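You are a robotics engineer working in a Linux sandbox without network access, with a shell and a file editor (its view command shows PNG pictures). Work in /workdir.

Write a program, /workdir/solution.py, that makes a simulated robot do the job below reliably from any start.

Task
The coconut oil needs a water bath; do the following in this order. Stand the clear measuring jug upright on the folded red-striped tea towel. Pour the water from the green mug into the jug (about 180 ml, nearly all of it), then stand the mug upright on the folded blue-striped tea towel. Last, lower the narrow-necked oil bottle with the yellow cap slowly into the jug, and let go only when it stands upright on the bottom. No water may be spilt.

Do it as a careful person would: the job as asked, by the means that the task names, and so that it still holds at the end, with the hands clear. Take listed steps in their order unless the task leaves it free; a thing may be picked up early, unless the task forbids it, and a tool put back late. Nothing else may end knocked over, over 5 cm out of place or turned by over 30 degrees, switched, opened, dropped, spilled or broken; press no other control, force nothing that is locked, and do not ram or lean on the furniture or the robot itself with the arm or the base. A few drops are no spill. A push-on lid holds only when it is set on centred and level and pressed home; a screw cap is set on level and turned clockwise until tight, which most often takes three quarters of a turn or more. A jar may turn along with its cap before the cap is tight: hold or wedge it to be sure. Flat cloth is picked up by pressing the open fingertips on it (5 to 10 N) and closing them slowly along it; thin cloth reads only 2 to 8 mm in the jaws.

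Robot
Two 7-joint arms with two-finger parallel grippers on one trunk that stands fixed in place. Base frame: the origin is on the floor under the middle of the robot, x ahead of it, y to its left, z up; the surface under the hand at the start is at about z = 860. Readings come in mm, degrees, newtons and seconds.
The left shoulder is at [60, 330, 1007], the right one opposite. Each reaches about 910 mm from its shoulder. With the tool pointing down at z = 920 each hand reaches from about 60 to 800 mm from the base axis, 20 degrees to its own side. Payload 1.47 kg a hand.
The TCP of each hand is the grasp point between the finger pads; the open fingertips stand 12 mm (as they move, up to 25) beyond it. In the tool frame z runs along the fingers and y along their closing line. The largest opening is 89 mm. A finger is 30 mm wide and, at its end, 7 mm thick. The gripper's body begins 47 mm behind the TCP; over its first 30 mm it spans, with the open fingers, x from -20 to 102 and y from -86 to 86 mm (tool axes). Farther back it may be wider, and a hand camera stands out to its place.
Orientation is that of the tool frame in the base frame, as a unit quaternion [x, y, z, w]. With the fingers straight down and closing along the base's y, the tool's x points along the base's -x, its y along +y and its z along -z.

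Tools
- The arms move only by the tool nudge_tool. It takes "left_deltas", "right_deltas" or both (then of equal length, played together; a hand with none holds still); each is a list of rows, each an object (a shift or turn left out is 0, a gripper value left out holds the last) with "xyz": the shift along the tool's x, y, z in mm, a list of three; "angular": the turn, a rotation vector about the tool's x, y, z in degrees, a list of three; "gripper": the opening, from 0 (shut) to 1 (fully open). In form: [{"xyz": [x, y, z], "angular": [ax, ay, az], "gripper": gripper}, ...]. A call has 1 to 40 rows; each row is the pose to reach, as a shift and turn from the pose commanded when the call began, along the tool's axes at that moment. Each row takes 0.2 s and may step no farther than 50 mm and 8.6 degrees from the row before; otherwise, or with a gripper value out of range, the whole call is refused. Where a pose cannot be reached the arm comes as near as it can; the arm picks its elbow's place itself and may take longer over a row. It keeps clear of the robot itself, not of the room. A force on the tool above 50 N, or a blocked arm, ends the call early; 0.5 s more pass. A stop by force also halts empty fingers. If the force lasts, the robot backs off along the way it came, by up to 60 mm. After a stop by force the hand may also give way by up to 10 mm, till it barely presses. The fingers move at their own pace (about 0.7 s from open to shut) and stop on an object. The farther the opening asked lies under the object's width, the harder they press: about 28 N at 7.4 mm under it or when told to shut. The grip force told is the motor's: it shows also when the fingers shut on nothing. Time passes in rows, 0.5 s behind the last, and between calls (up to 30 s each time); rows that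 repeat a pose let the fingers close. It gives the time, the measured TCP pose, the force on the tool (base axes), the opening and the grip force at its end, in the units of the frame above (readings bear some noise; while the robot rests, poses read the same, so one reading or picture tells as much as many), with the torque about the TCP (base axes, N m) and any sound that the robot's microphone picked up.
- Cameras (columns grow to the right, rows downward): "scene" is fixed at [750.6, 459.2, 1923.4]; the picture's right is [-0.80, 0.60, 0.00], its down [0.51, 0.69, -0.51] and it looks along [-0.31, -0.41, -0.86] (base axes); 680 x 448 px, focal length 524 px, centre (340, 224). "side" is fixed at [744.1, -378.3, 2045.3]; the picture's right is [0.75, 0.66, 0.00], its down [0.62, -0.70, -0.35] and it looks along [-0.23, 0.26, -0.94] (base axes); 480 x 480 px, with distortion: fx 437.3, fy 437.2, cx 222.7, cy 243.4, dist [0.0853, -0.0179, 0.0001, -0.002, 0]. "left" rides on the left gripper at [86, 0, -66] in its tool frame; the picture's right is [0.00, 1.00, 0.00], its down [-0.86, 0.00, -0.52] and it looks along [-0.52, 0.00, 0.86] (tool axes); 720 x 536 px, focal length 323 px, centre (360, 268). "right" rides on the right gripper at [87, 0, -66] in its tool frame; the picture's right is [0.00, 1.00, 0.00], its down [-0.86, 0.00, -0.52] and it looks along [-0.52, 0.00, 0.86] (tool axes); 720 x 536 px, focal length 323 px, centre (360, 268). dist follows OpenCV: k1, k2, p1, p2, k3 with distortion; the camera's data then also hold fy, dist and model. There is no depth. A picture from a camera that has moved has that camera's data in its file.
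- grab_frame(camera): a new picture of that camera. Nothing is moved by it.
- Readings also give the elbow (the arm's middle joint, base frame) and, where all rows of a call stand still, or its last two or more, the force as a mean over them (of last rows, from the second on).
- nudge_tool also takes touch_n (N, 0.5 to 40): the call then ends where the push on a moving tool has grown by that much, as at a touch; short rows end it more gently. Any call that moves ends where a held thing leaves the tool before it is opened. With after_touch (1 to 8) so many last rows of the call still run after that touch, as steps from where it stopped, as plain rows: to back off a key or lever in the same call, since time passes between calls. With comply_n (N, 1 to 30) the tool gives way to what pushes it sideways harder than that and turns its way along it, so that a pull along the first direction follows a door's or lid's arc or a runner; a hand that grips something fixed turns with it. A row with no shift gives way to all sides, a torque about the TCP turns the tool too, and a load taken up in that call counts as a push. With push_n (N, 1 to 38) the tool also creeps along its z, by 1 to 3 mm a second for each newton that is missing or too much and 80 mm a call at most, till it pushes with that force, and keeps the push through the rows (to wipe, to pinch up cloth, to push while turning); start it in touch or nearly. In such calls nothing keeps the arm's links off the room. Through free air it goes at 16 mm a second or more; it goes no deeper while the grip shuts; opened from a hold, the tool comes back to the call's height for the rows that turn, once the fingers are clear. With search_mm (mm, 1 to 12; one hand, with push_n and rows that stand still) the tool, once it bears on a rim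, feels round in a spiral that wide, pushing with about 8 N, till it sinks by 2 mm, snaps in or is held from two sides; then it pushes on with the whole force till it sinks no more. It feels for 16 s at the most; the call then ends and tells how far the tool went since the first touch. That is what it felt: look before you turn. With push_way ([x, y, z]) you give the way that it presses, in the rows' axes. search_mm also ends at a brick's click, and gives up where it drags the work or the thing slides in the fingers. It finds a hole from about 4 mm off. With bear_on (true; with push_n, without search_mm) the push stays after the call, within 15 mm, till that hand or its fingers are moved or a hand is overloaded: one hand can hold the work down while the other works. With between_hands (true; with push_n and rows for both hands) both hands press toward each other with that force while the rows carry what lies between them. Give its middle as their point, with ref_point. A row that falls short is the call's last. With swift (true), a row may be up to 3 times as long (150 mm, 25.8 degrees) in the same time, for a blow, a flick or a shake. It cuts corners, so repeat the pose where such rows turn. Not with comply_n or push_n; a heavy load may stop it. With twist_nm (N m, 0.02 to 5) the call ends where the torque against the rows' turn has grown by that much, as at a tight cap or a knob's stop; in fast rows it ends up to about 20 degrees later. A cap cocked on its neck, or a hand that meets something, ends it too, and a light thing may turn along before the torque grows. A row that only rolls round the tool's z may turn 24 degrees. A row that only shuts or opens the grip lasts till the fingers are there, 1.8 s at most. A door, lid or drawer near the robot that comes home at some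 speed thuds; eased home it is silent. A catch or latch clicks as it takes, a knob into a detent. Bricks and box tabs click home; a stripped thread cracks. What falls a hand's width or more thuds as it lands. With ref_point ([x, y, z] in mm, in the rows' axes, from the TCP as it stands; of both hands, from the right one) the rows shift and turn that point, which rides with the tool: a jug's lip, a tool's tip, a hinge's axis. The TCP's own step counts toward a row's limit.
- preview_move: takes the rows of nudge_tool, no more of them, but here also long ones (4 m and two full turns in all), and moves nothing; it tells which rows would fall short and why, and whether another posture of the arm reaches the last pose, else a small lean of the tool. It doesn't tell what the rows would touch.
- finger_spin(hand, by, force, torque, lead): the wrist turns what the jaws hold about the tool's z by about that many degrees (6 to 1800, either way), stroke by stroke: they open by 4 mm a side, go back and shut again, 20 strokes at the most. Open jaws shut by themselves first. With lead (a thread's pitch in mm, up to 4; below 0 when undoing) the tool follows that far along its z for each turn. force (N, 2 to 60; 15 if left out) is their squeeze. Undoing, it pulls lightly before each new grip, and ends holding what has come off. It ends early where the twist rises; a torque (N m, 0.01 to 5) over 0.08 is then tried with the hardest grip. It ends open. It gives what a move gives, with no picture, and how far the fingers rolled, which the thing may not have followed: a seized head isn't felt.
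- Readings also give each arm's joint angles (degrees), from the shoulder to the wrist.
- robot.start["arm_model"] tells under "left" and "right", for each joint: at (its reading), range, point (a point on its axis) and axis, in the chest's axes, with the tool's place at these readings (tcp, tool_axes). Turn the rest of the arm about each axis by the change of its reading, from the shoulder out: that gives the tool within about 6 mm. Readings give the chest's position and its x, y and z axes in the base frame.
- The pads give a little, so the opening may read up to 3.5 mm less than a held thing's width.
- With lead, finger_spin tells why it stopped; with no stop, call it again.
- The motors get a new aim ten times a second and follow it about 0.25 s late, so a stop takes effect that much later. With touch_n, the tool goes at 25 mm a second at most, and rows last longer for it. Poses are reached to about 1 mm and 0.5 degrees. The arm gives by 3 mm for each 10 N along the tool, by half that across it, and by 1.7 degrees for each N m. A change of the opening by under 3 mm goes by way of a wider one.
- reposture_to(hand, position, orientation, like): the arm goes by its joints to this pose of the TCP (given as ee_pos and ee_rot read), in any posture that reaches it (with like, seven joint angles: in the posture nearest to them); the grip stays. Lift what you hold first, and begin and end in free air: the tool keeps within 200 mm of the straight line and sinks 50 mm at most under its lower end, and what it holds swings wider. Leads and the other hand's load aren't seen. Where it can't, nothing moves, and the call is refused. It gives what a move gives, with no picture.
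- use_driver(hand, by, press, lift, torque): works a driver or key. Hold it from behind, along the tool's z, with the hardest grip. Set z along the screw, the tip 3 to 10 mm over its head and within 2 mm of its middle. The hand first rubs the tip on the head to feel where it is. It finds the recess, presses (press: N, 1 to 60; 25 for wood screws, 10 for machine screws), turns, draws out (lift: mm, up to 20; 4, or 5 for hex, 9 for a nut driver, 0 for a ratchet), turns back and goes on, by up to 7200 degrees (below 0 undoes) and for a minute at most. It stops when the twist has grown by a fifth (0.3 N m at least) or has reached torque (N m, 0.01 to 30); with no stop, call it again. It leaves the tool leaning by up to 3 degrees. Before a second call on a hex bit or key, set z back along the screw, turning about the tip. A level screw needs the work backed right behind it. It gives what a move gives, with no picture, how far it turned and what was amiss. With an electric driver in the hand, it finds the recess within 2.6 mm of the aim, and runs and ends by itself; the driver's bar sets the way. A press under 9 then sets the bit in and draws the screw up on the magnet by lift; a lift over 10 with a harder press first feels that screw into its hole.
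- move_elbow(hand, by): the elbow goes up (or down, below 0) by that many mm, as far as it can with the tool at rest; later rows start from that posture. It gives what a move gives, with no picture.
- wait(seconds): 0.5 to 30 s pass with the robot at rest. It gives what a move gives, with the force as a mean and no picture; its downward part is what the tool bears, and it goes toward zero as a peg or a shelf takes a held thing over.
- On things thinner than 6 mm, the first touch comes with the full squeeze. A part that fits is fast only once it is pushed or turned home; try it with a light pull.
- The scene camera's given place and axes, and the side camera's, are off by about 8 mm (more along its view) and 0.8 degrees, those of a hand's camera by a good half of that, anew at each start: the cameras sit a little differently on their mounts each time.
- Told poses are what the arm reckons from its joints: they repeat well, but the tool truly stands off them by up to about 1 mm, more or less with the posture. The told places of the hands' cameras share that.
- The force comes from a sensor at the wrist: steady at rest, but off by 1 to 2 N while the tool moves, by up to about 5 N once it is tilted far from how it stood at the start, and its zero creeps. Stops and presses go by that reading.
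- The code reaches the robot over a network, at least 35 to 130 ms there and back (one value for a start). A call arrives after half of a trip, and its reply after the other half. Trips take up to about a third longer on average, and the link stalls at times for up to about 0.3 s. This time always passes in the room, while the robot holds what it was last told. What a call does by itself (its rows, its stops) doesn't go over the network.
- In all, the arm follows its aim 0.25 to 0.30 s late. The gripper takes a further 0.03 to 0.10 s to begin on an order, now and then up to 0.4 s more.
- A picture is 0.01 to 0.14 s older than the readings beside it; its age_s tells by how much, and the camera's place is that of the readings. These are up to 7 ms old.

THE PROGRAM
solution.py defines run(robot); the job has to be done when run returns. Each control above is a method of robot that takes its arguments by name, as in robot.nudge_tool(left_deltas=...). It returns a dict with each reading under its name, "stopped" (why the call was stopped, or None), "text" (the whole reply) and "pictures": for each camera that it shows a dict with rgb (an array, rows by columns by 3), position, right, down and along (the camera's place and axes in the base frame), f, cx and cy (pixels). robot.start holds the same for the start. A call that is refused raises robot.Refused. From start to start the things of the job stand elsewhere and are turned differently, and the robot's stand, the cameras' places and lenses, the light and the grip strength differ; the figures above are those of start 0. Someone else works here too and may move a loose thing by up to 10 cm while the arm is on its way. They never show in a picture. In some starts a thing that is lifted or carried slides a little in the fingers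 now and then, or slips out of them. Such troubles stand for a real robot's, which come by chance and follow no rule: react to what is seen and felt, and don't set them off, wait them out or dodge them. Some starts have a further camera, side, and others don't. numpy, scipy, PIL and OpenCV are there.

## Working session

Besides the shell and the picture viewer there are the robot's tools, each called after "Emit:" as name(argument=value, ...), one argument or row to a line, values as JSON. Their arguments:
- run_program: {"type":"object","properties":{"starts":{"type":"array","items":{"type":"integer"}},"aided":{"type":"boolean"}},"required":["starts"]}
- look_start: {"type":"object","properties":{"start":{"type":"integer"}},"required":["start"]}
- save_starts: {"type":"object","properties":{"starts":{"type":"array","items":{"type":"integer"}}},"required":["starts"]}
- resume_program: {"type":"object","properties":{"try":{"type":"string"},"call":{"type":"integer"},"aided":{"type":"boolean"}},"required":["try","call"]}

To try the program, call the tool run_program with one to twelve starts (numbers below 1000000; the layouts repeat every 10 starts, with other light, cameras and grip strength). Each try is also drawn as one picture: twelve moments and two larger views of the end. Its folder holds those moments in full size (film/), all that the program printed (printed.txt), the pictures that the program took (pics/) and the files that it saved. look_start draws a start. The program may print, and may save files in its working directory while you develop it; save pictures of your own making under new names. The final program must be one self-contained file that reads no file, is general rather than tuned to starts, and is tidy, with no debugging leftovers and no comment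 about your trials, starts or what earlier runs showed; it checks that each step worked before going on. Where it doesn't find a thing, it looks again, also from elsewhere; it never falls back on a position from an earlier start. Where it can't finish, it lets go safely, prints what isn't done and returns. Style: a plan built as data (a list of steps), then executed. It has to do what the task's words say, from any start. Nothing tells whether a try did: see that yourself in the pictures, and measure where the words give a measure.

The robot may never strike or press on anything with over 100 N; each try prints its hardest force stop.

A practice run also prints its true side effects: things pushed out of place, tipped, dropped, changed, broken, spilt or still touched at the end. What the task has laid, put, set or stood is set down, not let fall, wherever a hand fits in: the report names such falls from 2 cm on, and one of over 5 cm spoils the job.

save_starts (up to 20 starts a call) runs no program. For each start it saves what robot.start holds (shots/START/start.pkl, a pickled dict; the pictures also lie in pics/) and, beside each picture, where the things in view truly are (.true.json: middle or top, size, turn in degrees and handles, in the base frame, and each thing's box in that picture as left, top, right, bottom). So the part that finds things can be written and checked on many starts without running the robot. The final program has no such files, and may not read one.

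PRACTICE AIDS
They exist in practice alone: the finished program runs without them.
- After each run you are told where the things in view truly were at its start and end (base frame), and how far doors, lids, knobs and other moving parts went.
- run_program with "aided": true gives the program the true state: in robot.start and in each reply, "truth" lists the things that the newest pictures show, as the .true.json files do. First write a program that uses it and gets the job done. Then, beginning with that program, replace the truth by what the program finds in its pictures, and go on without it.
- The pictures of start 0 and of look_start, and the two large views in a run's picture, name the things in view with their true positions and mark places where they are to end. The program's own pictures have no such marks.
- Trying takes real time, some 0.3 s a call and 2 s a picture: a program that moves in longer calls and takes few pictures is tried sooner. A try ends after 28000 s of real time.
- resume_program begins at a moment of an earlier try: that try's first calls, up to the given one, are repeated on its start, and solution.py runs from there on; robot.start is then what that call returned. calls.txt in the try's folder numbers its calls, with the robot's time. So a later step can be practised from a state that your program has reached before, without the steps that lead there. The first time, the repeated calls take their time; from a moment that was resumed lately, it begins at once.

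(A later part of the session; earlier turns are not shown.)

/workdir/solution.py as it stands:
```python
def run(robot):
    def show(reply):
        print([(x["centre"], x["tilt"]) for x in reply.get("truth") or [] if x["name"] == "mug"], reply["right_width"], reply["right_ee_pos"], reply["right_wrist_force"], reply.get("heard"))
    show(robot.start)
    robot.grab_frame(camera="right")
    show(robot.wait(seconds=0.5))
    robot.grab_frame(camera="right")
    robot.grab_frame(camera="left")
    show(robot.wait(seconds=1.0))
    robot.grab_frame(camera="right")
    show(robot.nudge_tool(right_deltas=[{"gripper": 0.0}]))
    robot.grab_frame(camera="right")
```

Emit:
resume_program(
  try="034_start83",
  call=121,
  aided=true,
)

```text
start 83: the program ran to its end; ended at 218 s after 8 calls; force stops 0; side effects: mug green broken; spilled 200 ml or g; something was spilt; picture: runs/035_start83/film.png
truly, at the start (base frame, mm): measuring jug middle [456.0, 135.0, 932.0], turned 166.0 degrees; folded tea towel middle [445.0, -191.0, 868.0], turned -20.0 degrees; mug middle [399.0, -518.0, 907.0], turned -115.0 degrees; folded tea towel middle [493.0, 360.0, 868.0], turned -13.0 degrees; oil bottle middle [730.0, -97.0, 960.0], turned -86.0 degrees; jug top [470.0, 132.0, 864.0], turned 166.0 degrees
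truly, at the end (base frame, mm): measuring jug middle [433.0, -185.0, 949.0], turned 167.0 degrees; folded tea towel middle [447.0, -193.0, 868.0], turned -20.0 degrees; mug middle [7982.0, -34066.0, -60035.0], turned -18.0 degrees; folded tea towel middle [493.0, 360.0, 868.0], turned -13.0 degrees; oil bottle middle [730.0, -97.0, 960.0], turned -86.0 degrees; jug top [447.0, -188.0, 881.0], turned 167.0 degrees; glass mug middle [762.0, -428.0, 985.0], turned -98.0 degrees; tumbler middle [775.0, -525.0, 986.0], turned -86.0 degrees; juice glass middle [758.0, -312.0, 977.0], turned -86.0 degrees; small dip bowl middle [625.0, -136.0, 879.0], turned -84.0 degrees; tea cup middle [737.0, -212.0, 1068.0], turned -176.0 degrees; tea cup middle [748.0, -199.0, 968.0], turned -176.0 degrees; glass mug middle [808.0, -352.0, 985.0], turned -174.0 degrees; tumbler middle [846.0, -443.0, 986.0], turned -86.0 degrees; dish rack middle [836.0, -531.0, 1056.0], turned -86.0 degrees; drip tray middle [838.0, -532.0, 905.0], turned -86.0 degrees
[([320.0, -425.0, 902.0], 89)] 84.0 [420.1, -451.3, 958.9] [0.9, 0.8, -0.7] None
[([7982.0, -34066.0, -60035.0], 114)] 84.0 [420.1, -451.2, 958.8] [0.8, 0.8, -0.8] crash
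[([7982.0, -34066.0, -60035.0], 114)] 84.0 [420.1, -451.2, 958.8] [0.8, 0.4, -0.5] None
[([7982.0, -34066.0, -60035.0], 114)] 0.0 [420.1, -451.2, 958.8] [0.8, 0.7, -0.7] None
```

```bash
cd /workdir && cat final.sh && ./final.sh && wc -l solution.py && ls && ls parts exp
```

```text
#!/bin/bash
# clean build
cd /workdir; cat parts/*.py | grep -v '^\s*log(' > solution.py; python3 -c "import ast;ast.parse(open('solution.py').read())" && wc -l solution.py
1551 solution.py
1551 solution.py
build.sh
dev
exp
final.sh
mont.py
parts
parts_v1
parts_v2
parts_v3
parts_v4
parts_v5
parts_v6
parts_v7
pics
runs
shots
show.sh
solution.py
start0
viz
exp:
cal1.py
cal2.py
cap216.py
cast.py
cast2.py
e1.py
e2.py
e3.py
e4.py
final_027.py
floor.py
grips.py
h1.py
h10.py
h11.py
h12.py
h13.py
h14.py
h15.py
h16.py
h2.py
h3.py
h4.py
h5.py
h6.py
h7.py
h8.py
h9.py
held_data.py
ink_eval.py
ink_held.py
kdbg.py
kinsim.py
kpitch.py
ktrace.py
kview.py
light.py
mem.py
near.py
pud2.py
pud3.py
puddle.py
sum.sh
sw.py
tickets
tw.py
variants.txt
water.py

parts:
00_head.py
10_geometry.py
20_camera.py
30_find.py
40_hand.py
50_plan.py
60_job.py
70_steps.py
```

```bash
cd /workdir && sed -n 1,520p solution.py
```

```text
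"""Water bath for the coconut oil. Lengths are in mm, angles in degrees, forces in N."""
from collections import Counter
from contextlib import suppress
from copy import copy
from dataclasses import dataclass
from functools import cached_property
from itertools import combinations, product

import cv2
import numpy as np
from scipy import ndimage
from scipy.optimize import least_squares, minimize
from scipy.spatial.transform import Rotation

UP = np.array([0.0, 0.0, 1.0])
COUNTER = 860.0
WORK_AREA = ((270.0, 860.0), (-760.0, 760.0))
TOWEL_SIDE, TOWEL_THICKNESS = 152.0, 17.0
FULL_WIDTH = 89.0
ROW_TIME = 0.2
FREE, CARRY, GENTLE, CREEP = (200.0, 38.0), (110.0, 28.0), (45.0, 15.0), (10.0, 5.0)   # mm and degrees a second
POURING = (320.0, 70.0)   # brisk and without a pause: a trickle would run down the mug's wall
DRY_TILTS, WET_TILTS = (0.0, 15.0, 30.0), (45.0, 60.0, 75.0, 90.0, 108.0)
POUR_INSIDE = 44.0        # how far the mug's lip is inside the jug's rim
POUR_CLEARANCE = 27.0     # between the mug's wall and the jug's rim
POUR_SIDE = 60.0          # round the mug's rim, from the point opposite the hand to the lip
WATER_ML = 180.0
JUG_FLOOR = 4.0
CARRY_LEVEL = COUNTER + TOWEL_THICKNESS + 30.0   # of a carried thing's foot, where nothing is in its way
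LEAST_LIFT = 26.0         # enough for the full mug over bare counter: the less it can fall, the less it can spill
REST_PULL = np.array([0.1, 0.0, 0.4, 0.0, 0.1, 0.0, 0.0])
ROOM_TINT = np.array([1.04, 1.0, 0.86])
MOUNT_SPREAD = np.array([5.0, 5.0, 5.0, 0.5, 0.5, 0.5])


@dataclass(frozen=True)
class Shape:
    """A round thing in its own frame: origin under its axis, z up, x toward its handle."""
    name: str
    foot: tuple          # radius and height of the lower circle of the part that is sought in pictures
    rim: tuple           # radius and height of the upper one
    wall_ink: str
    top_ink: str
    radius: float        # of the whole body
    jaws: float          # width where it is gripped
    opening: float       # of the fingers as they come
    play: float          # how far it may slide in the fingers before it is gripped anew
    trust: float         # the least score at which a match of it in the fingers is believed
    handle: tuple = ()   # radius and height along the handle's middle line
    handle_width: float = 0.0

    @property
    def height(self):
        return self.rim[1]

    @property
    def handle_line(self):
        return np.array([(radius, 0.0, z) for radius, z in self.handle]).reshape(-1, 3)

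    @property
    def balls(self):
        """Balls (x, y, z, radius) that roughly fill it."""
        body = [(0, 0, z, self.radius) for z in np.linspace(0.7 * self.radius, self.height - self.radius, 4)]
        return np.array(body + [(radius, 0, z, self.handle_width / 2) for radius, z in self.handle[1::3]])

    @property
    def hull(self):
        return np.vstack([circle(self.radius, 0.0, 12), circle(self.radius, self.height, 12), self.handle_line])


JUG = Shape("jug", (50.0, 2.0), (59.5, 145.0), "pale", "pale", 62.0, 6.0, 44.0, 12.0, 0.42,
            ((68, 133), (78, 133), (88, 130), (95, 118), (95, 103), (95, 88), (94, 73), (94, 58), (93, 43)), 22.0)
MUG = Shape("mug", (38.0, 2.0), (39.5, 95.0), "green", "bright", 39.5, 78.0, FULL_WIDTH, 13.0, 0.45,
            ((47, 79), (56, 80), (66, 74), (71, 60), (70, 46), (65, 32), (56, 21), (47, 16)), 14.0)
BOTTLE = Shape("bottle", (17.5, 181.0), (17.5, 204.0), "yellow", "yellow", 30.0, 35.0, 62.0, 11.0, 0.7)

HOVER = COUNTER + 255.0   # a TCP height from which the fingers clear every thing of the job
STAND = (-20.0, 0.0, 40.0, 0.0, 2000.0)   # the robot's own post: x, y, radius, bottom, top
CAMERA_PLACE = np.array([86.0, 0.0, -66.0])
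BEST_SIGHT = np.array([-0.40, 0.0, 0.9165])   # in tool axes: in the picture's middle, clear of the fingers

# Groups of the left hand's poses (place, azimuth, pitch) for the survey; the right hand's are mirrored.
# A group of three is a stereo set.
SURVEY = [
    [((400, 330, 1240), 45, 50)],
    [((440, 270, 1270), 0, 15), ((440, 220, 1270), 0, 15), ((470, 270, 1305), 0, 15)],
    [((400, 200, 1230), -50, 55)],
    [((440, 230, 1260), 0, 48), ((440, 180, 1260), 0, 48), ((395, 230, 1255), 0, 48)],
]
SURVEY_SHIFTS = np.array([(0.0, 0.0, 0.0), (-30.0, 90.0, 20.0), (10.0, -50.0, 30.0)])   # for each new attempt

HEADINGS = np.arange(0.0, 360.0, 1.5)
BALL = np.array([way / np.linalg.norm(way) for way in product((-1.0, 0.0, 1.0), repeat=3) if any(way)])


class Mishap(Exception):
    """Something went otherwise than planned; the step can be tried again."""


@dataclass
class Thing:
    shape: Shape
    frame: np.ndarray            # where it was last seen or put
    holder: "Hand" = None
    in_hand: np.ndarray = None   # its frame in the holder's tool axes
    gripped: np.ndarray = None   # the same, as it was when the fingers shut
    seen: bool = False           # whether the last look for it found it; not so once it is let go
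    evidence: np.ndarray = 0.0   # of where its handle points

    @property
    def now(self):
        return self.holder.pose @ self.in_hand if self.holder else self.frame

    def seen_at(self, frame, views):
        """Takes the place from the frame, and the handle's direction from all views since it last moved."""
        if gap(frame, self.frame)[0] > 15:
            self.evidence = handle_belief(self.frame, 0.3)
        self.frame, self.seen = pose(frame[:3, 3], self.frame[:3, :3]), True
        if self.shape.handle:
            self.evidence = self.evidence + handle_evidence(views, self.shape, frame)
            self.frame = pose(frame[:3, 3], turn(UP, handle_heading(self.evidence)))

    def left_at(self, level):
        """Notes that the hand no longer holds it."""
        self.frame, self.holder, self.seen = upright(at_height(self.now, level)), None, False
        self.evidence = handle_belief(self.frame, 3.0)


# ---------------------------------------------------------------- geometry

def pose(position, rotation=np.eye(3)):
    """A 4 x 4 pose, or a stack of them; most helpers here take stacks as well."""
    position = np.asarray(position, float)
    out = np.tile(np.eye(4), (*np.broadcast_shapes(position.shape[:-1], rotation.shape[:-2]), 1, 1))
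    out[..., :3, :3], out[..., :3, 3] = rotation, position
    return out


def turn(axis, degrees):
    return Rotation.from_rotvec(axis * np.asarray(degrees, float)[..., None], degrees=True).as_matrix()


def heading(degrees):
    angle = np.radians(degrees)
    return np.stack([np.cos(angle), np.sin(angle), np.zeros_like(angle)], -1)


def bearing(vector):
    return np.degrees(np.arctan2(vector[..., 1], vector[..., 0]))


def wrapped(degrees):
    return (degrees + 180.0) % 360.0 - 180.0


def pointing(azimuth, pitch=90.0, camera_above=False):
    """Tool axes for fingers that point along azimuth, pitch below level, and close horizontally."""
    z = heading(azimuth) * np.cos(np.radians(pitch)) - UP * np.sin(np.radians(pitch))
    y = heading(azimuth + (-90.0 if camera_above else 90.0))
    return np.column_stack([np.cross(y, z), y, z])


def shifted(frame, by):
    return pose(frame[..., :3, 3] + by, frame[..., :3, :3])


def at_height(frame, z):
    return shifted(frame, UP * (z - frame[..., 2, 3])[..., None])


def upright(frame):
    return pose(frame[:3, 3], turn(UP, bearing(frame[:3, 0])))


def lean(frame):
    return np.degrees(np.arccos(np.clip(frame[2, 2], -1.0, 1.0)))


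def placed(frame, points):
    return points @ np.swapaxes(frame[..., :3, :3], -1, -2) + frame[..., None, :3, 3]


def gap(a, b):
    """The distance and the angle between two poses."""
    angle = Rotation.from_matrix(np.swapaxes(a[..., :3, :3], -1, -2) @ b[..., :3, :3]).magnitude()
    return np.linalg.norm(a[..., :3, 3] - b[..., :3, 3], axis=-1), np.degrees(angle)


def between(a, b, share):
    """The pose a share of the way from a to b."""
    spin = Rotation.from_matrix(np.swapaxes(a[..., :3, :3], -1, -2) @ b[..., :3, :3]).as_rotvec()
    out = a + (b - a) * share
    out[..., :3, :3] = a[..., :3, :3] @ Rotation.from_rotvec(spin * share).as_matrix()
    return out


def circle(radius, z, count):
    angle = np.linspace(0.0, 2 * np.pi, count, endpoint=False)
    return np.column_stack([radius * np.cos(angle), radius * np.sin(angle), np.full(count, z)])


def unit(vectors):
    return vectors / np.maximum(np.linalg.norm(vectors, axis=-1, keepdims=True), 1e-9)


# ---------------------------------------------------------------- the arm's kinematics

class Chain:
    """Kinematics of one arm, for many postures at once. Joint angles are in radians."""

    def __init__(self, start, side):
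        model = start["arm_model"][side]
        axes, origin = np.array(start["chest axes"]).T, np.array(start["chest position"])
        self.zero = np.radians(model["at"])
        self.low, self.high = np.radians(model["range"]).T
        self.points = np.array(model["point"]) @ axes.T + origin
        self.axes = unit(np.array(model["axis"]) @ axes.T)
        self.skews = np.array([np.cross(np.eye(3), axis) for axis in self.axes])
        self.tool = pose(axes @ model["tcp"] + origin,
                         Rotation.from_matrix(axes @ np.array(model["tool_axes"]).T).as_matrix())
        self.shoulder = self.points[1]

    def forward(self, q):
        """Tool poses, and a point on and the direction of each joint's axis."""
        rotation, shift = np.tile(np.eye(3), (len(q), 1, 1)), np.zeros((len(q), 3))
        points, axes = np.empty((2, len(q), 7, 3))
        for i, (point, skew) in enumerate(zip(self.points, self.skews)):
            angle = (q[:, i] - self.zero[i])[:, None, None]
            points[:, i], axes[:, i] = rotation @ point + shift, rotation @ self.axes[i]
            rotation = rotation @ (np.eye(3) + np.sin(angle) * skew + (1 - np.cos(angle)) * (skew @ skew))
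            shift = points[:, i] - rotation @ point
        tool = np.tile(np.eye(4), (len(q), 1, 1))
        tool[:, :3, :3], tool[:, :3, 3] = rotation @ self.tool[:3, :3], rotation @ self.tool[:3, 3] + shift
        return tool, points, axes

    def solve(self, q, goals, rounds, rest=None):
        """Goes to the goals by the least joint motion, as the arm does; also gives the miss in mm."""
        for done in range(rounds + 1):
            tool, points, axes = self.forward(q)
            spin = Rotation.from_matrix(goals[:, :3, :3] @ np.swapaxes(tool[:, :3, :3], 1, 2)).as_rotvec()
            error = np.hstack([goals[:, :3, 3] - tool[:, :3, 3], 300.0 * spin])
            if done == rounds:
                return q, np.linalg.norm(error, axis=1)
            columns = np.concatenate([np.cross(axes, tool[:, None, :3, 3] - points), 300.0 * axes], axis=2)
            jacobian = np.swapaxes(columns, 1, 2)
            drift = np.zeros_like(q) if rest is None or done > rounds - 4 else REST_PULL * (rest - q)
            error = error[..., None] - jacobian @ drift[..., None]
            step = drift + (columns @ np.linalg.solve(jacobian @ columns + 20.0 * np.eye(6), error))[..., 0]
            q = q + step * np.minimum(1.0, 0.4 / np.abs(step).max(axis=1, keepdims=True).clip(1e-9))

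    def postures(self, goals):
        """Elbow-up postures for the tool poses, and how far each misses."""
        wrists = goals[:, :3, 3] - 247.0 * goals[:, :3, 2] - self.shoulder
        rest = np.tile(np.radians([0.0, -10.0, 0.0, 90.0, 0.0, 80.0, 0.0]), (len(goals), 1))
        rest[:, 0] = np.arctan2(wrists[:, 1], wrists[:, 0]) * np.sign(self.axes[0, 2])
        tool, _, axes = self.forward(rest)
        rest[:, 6] = np.arctan2((np.cross(tool[:, :3, 1], goals[:, :3, 1]) * axes[:, 6]).sum(1),
                                (tool[:, :3, 1] * goals[:, :3, 1]).sum(1))
        q, miss = self.solve(rest, goals, 30, rest)
        q[:, ::2] = (q[:, ::2] + np.pi) % (2 * np.pi) - np.pi
        return q, miss

    def swing(self, q, goals, steps=12):
        """The postures on the straight way through the joints' space."""
        return [q + (goals - q) * share for share in np.linspace(0.0, 1.0, steps + 1)[1:]]

    def margin(self, q):
        """Degrees left to the nearest joint stop."""
        return np.degrees(np.minimum(q - self.low, self.high - q).min(axis=1))


def box(*spans):
    return np.array(list(product(*spans)), float)


def fingertip(width):
    """How far the fingertips stand beyond the TCP."""
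    return 12.0 + 13.0 * np.sqrt(max(1.0 - (width / FULL_WIDTH) ** 2, 0.0))


def finger_boxes(width):
    """Corners of the parts of the gripper that its own camera sees, in tool axes."""
    half, tip = width / 2, fingertip(width)
    finger = [box((-16.5, 16.5), (half - 2, half + 11), (tip - 50, tip + 1)),
              box((-18, 18), (half - 8, half + 42), (-56, tip - 42))]
    return finger + [part * [1, -1, 1] for part in finger] + [box((-30, 30), (-45, 45), (-58, -45))]


def hand_balls(width):
    """Balls (x, y, z, radius) that fill the gripper and its camera, in tool axes."""
    half, tip = width / 2, fingertip(width)
    finger = np.array([(0, half + 2, tip - 10, 13), (0, half + 4, tip - 35, 15), (0, half + 22, tip - 68, 21),
                       (0, 25, -75, 30)])
    body = [(0, 0, -115, 42), (0, 0, -165, 44), (90, 0, -80, 24), (58, 0, -106, 14), (-44, 0, -102, 26)]
    return np.vstack([finger, finger * [1, -1, 1, 1], body])


def link_balls(points):
    """Balls that fill the arm's links, from the points on its joints' axes."""
    shares = np.array([0.0, 0.25, 0.5, 0.75])[:, None]
    middles = np.concatenate([points[:, None, a] + shares * (points[:, None, b] - points[:, None, a])
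                              for a, b in ((1, 3), (3, 5))] + [points[:, 5:], points[:, 5:].mean(1, keepdims=True)], 1)
    radii = np.array([80, 80, 80, 80, 80, 80, 75, 65, 65, 55, 60.0])
    return np.concatenate([middles, np.broadcast_to(radii[:, None], (*middles.shape[:2], 1))], 2)


def moved_balls(frames, balls):
    middles = placed(frames, balls[..., :3])
    return np.concatenate([middles, np.broadcast_to(balls[..., 3:], (*middles.shape[:-1], 1))], -1)


# ---------------------------------------------------------------- pictures

def excess(channel, others):
    """How far one colour channel stands out, as a share of its own value."""
    return (channel - others) / (channel + 30.0)


def ramp(values, low, high):
    return np.clip((values - low) / (high - low), 0.0, 1.0)


def balanced(rgb):
    """The picture without its camera's colour cast: most of it is grey, and gets the tint of the room's light."""
    pixels = rgb[::4, ::4].reshape(-1, 3) + 1.0
    tints = (pixels / pixels[:, 1:2] / ROOM_TINT)[(pixels.min(1) > 20) & (pixels.max(1) < 245)]
    cast = np.ones(3)
    for spread in (np.inf, 0.35, 0.35):
        greyish = np.abs(np.log(tints / cast)).max(1) < spread
        cast = np.median(np.vstack([tints[greyish], [cast] * 200]), axis=0)
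    return (rgb / cast).astype(np.float32)


def yellow(r, g, b):
    """Yellow but not red; it looks paler where strong light clips the red and the green."""
    clipped = ramp(g, 190, 245)
    depth = ramp(excess(r, b), 0.27 - 0.11 * clipped, 0.42 - 0.16 * clipped)
    return 2 * depth * ramp(np.minimum(r, g), 35, 65) * ramp(g / (r + 1), 0.55, 0.68)


# Each ink rises by about 1 from the surroundings to the thing that has it.
INKS = {
    "pale": lambda r, g, b: np.log(np.minimum(np.minimum(r, g), b) + 15.0) / 0.35,
    "bright": lambda r, g, b: np.log(g + 15.0) / 0.45,
    "green": lambda r, g, b: 2 * ramp(excess(g, np.maximum(r, b)), 0.09, 0.27),
    "yellow": yellow,
    "red": lambda r, g, b: ramp(excess(r, np.maximum(g, b)), 0.2, 0.35),
    "blue": lambda r, g, b: ramp(excess(b, r), 0.15, 0.3),
}


def sample(image, pixels):
    flat = pixels.reshape(-1, 2).astype(np.float32)
    rows = np.pad(flat, ((0, -len(flat) % 1024), (0, 0))).reshape(-1, 1024, 2)
    return cv2.remap(image, rows, None, cv2.INTER_LINEAR).ravel()[:len(flat)].reshape(pixels.shape[:-1])


class View:
    """A picture and its camera.

    mount is the camera's error, as a shift and a turn in its own axes. boxes (sets of corners)
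    and balls (rows of x, y, z, radius) are the parts of the robot that may cover the scene.
    """

    def __init__(self, picture, mount=np.zeros(6), boxes=(), balls=()):
        self.picture, self.rgb = picture, np.ascontiguousarray(picture["rgb"])
        self.boxes, self.balls = list(boxes), balls
        self.focal = np.array([picture["f"], picture.get("fy", picture["f"])])
        self.centre = np.array([picture["cx"], picture["cy"]]) - 0.5
        self.size = np.array(self.rgb.shape[1::-1])
        self.colours, self.inks = cv2.split(balanced(self.rgb)), {}
        self.remount(mount)

    def remount(self, mount):
        told = np.column_stack([self.picture[name] for name in ("right", "down", "along")])
        self.origin = self.picture["position"] + told @ mount[:3]
        self.axes = told @ Rotation.from_rotvec(mount[3:], degrees=True).as_matrix()
        self.__dict__.pop("clear", None)

    def project(self, points):
        local = (points - self.origin) @ self.axes
        return np.clip(local[..., :2] / np.maximum(local[..., 2:], 1e-3), -20, 20) * self.focal + self.centre

    def rays(self, pixels):
        flat = (pixels - self.centre) / self.focal
        return unit(np.concatenate([flat, np.ones_like(flat[..., :1])], -1) @ self.axes.T)

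    def without(self, mask, boxes):
        for corners in boxes:
            if ((corners - self.origin) @ self.axes[:, 2]).min() > 1.0:
                cv2.fillConvexPoly(mask, cv2.convexHull(self.project(corners).astype(np.int32)), 0.0)
        return mask

    @cached_property
    def clear(self):
        """1 where the robot does not cover the scene."""
        mask = np.pad(np.ones(self.size[::-1] - 4, np.float32), 2)
        for *middle, radius in self.balls:
            ahead = (middle - self.origin) @ self.axes[:, 2]
            if ahead > 1.8 * radius:
                self.without(mask, [middle + radius * BALL])
        return self.without(mask, self.boxes)

    def behind(self, covers):
        """The same view, with more of it covered."""
        view = copy(self)
        view.clear = self.without(self.clear.copy(), covers)
        return view

    def ink(self, name, blur):
        """An ink of the picture, blurred by about that many pixels."""
        key = name, max(round(2 * np.log2(blur)), -1)
        if key not in self.inks:
            if len(self.inks) >= 4:
                del self.inks[next(iter(self.inks))]
            ink = INKS[name](*self.colours).astype(np.float32)
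            self.inks[key] = cv2.GaussianBlur(ink, (0, 0), 2 ** (key[1] / 2))
        return self.inks[key]

    @cached_property
    def grey(self):
        return np.sqrt(cv2.cvtColor(self.rgb, cv2.COLOR_RGB2GRAY).astype(np.float32))


def calibrate(views):
    """The mount error of a hand's camera: the one with which the rays to matching features meet."""
    sift = cv2.SIFT_create(2500, contrastThreshold=0.015, enable_precise_upscale=True)
    features = [sift.detectAndCompute((16 * view.grey).astype(np.uint8), view.clear.astype(np.uint8))
                for view in views]
    pairs = []
    for (a, (keys_a, codes_a)), (b, (keys_b, codes_b)) in combinations(zip(views, features), 2):
        matches = np.array([(keys_a[best.queryIdx].pt, keys_b[best.trainIdx].pt)
                            for best, second in cv2.BFMatcher().knnMatch(codes_a, codes_b, k=2)
                            if best.distance < 0.72 * second.distance]).reshape(-1, 2, 2)
        pairs.append((a, b, matches[np.linalg.norm(matches[:, 0] - matches[:, 1], axis=1) > 4][:150]))

    def misses(mount):
        for view in views:
            view.remount(mount)
        out = []
        for a, b, matches in pairs:
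            base, ray_a, ray_b = b.origin - a.origin, a.rays(matches[:, 0]), b.rays(matches[:, 1])
            across_a, across_b = np.cross(base, ray_a), np.cross(base, ray_b)
            out.append(a.focal[0] * (across_a * ray_b).sum(1) / np.sqrt((across_a ** 2 + across_b ** 2).sum(1)))
        return np.concatenate(out)

    def softened(mount, scale):
        miss = misses(mount)
        return np.concatenate([np.sign(miss) * np.sqrt(np.log1p((miss / scale) ** 2)), mount / MOUNT_SPREAD])

    guesses = 1.5 * MOUNT_SPREAD * np.vstack([np.zeros(6), np.eye(3, 6), -np.eye(3, 6)])
    rough = min((least_squares(softened, guess, args=(1.5,)) for guess in guesses), key=lambda fit: fit.cost)
    mount = least_squares(softened, rough.x, args=(0.5,)).x
    return mount, int((np.abs(misses(mount)) < 1.0).sum())


def surface_points(middle, *others):
    """Points on the edges and textures that three views taken side by side agree on."""
    def texture(view):
        fine = cv2.GaussianBlur(view.grey, (0, 0), 0.8)
        return (fine - cv2.blur(fine, (9, 9))) * view.clear

    rays = middle.rays(np.stack(np.meshgrid(*map(np.arange, middle.size)), -1))
    rays /= (rays @ middle.axes[:, 2])[..., None]
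    corners = np.array([(0, 0), (1, 0), (1, 1), (0, 1)]) * (middle.size - 1)
    depths = 1 / np.linspace(1 / 1000, 1 / 170, 100)
    own, theirs = texture(middle), [texture(view) for view in others]
    energy = cv2.blur(own ** 2, (9, 9)) + 0.01
    percents, best, top = [], np.zeros(own.shape, np.int16), np.full(own.shape, -1.0, np.float32)
    for index, depth in enumerate(depths):
        likeness = np.ones_like(top)
        for view, image in zip(others, theirs):
            there = view.project(middle.origin + depth * rays[corners[:, 1], corners[:, 0]])
            warp = cv2.getPerspectiveTransform(there.astype(np.float32), corners.astype(np.float32))
            moved = cv2.warpPerspective(image, warp, tuple(middle.size))
            scale = np.sqrt(energy * (cv2.blur(moved ** 2, (9, 9)) + 0.01))
            likeness = np.minimum(likeness, cv2.blur(moved * own, (9, 9)) / scale)
        best[likeness > top], top = index, np.maximum(top, likeness)
        percents.append(np.round(100 * likeness).astype(np.int8))
    sure = top > 0.65
    for index, percent in enumerate(percents):
        sure &= (np.abs(best - index) <= 4) | (percent < 100 * top - 15)
    kept = np.where(sure, best, -1).astype(np.int16)
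    cv2.filterSpeckles(kept, -1, 60, 1)
    return (middle.origin + rays[kept >= 0] * depths[best[kept >= 0], None]).astype(np.float32)


# ---------------------------------------------------------------- finding things

def soft(contrast):
    return contrast / np.sqrt(1.0 + contrast ** 2)


def outline_match(view, shape, frames, probe):
    """Summed contrast across the shape's outline, probe mm to each side, and how much of it is in view."""
    (foot_radius, foot_z), (rim_radius, rim_z) = shape.foot, shape.rim
    eyes = np.einsum("nji,nj->ni", frames[:, :3, :3], view.origin - frames[:, :3, 3])
    flare = (rim_radius - foot_radius) / (rim_z - foot_z)
    half = np.arccos(np.clip((foot_radius + flare * (eyes[:, 2] - foot_z)) / np.hypot(*eyes[:, :2].T), 0, 1))[:, None]
    spread = np.concatenate([np.linspace(-0.8, 0.8, 6), np.repeat([-1.0, 1.0], 5), np.zeros(24)])
    around = np.concatenate([np.zeros(16), np.linspace(-np.pi, np.pi, 24, endpoint=False)])
    rise = np.concatenate([np.zeros(6), np.tile(np.linspace(0.15, 0.85, 5), 2), np.ones(24)])
    angle = np.arctan2(eyes[:, 1], eyes[:, 0])[:, None] + half * spread + around
    radial = np.stack([np.cos(angle), np.sin(angle), np.zeros_like(angle)], -1)
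    points = radial * (foot_radius + rise * (rim_radius - foot_radius))[:, None] \
        + UP * (foot_z + rise * (rim_z - foot_z))[:, None]
    near_rim = (rise == 1) & (np.abs(around) < half)
    far_rim = (rise == 1) & ~near_rim
    outward = probe * unit(radial + 0.6 * UP * (1.0 * far_rim - (near_rim | (rise == 0)))[..., None])
    inner, outer = (view.project(placed(frames, points + sign * outward)) for sign in (-1, 1))
    blur = 0.45 * probe * view.focal[0] / np.median(np.linalg.norm(eyes - UP * rim_z, axis=1))
    wall, top = (sample(ink, inner) - sample(ink, outer)
                 for ink in (view.ink(shape.wall_ink, blur), view.ink(shape.top_ink, blur)))
    contrast = np.where(far_rim, top, np.where(near_rim, np.abs(wall), wall))
    weight = sample(view.clear, inner) * sample(view.clear, outer) * np.where(rise == 1, 1.0, np.minimum(half, 1.0))
    weight = weight * ~(far_rim & (eyes[:, 2:] < rim_z))
    if shape.wall_ink == shape.top_ink:
        weight = weight * np.where(near_rim, 0.2, 1.0)
    return (np.maximum(soft(contrast), -0.2) * weight).mean(1), weight.mean(1)
```

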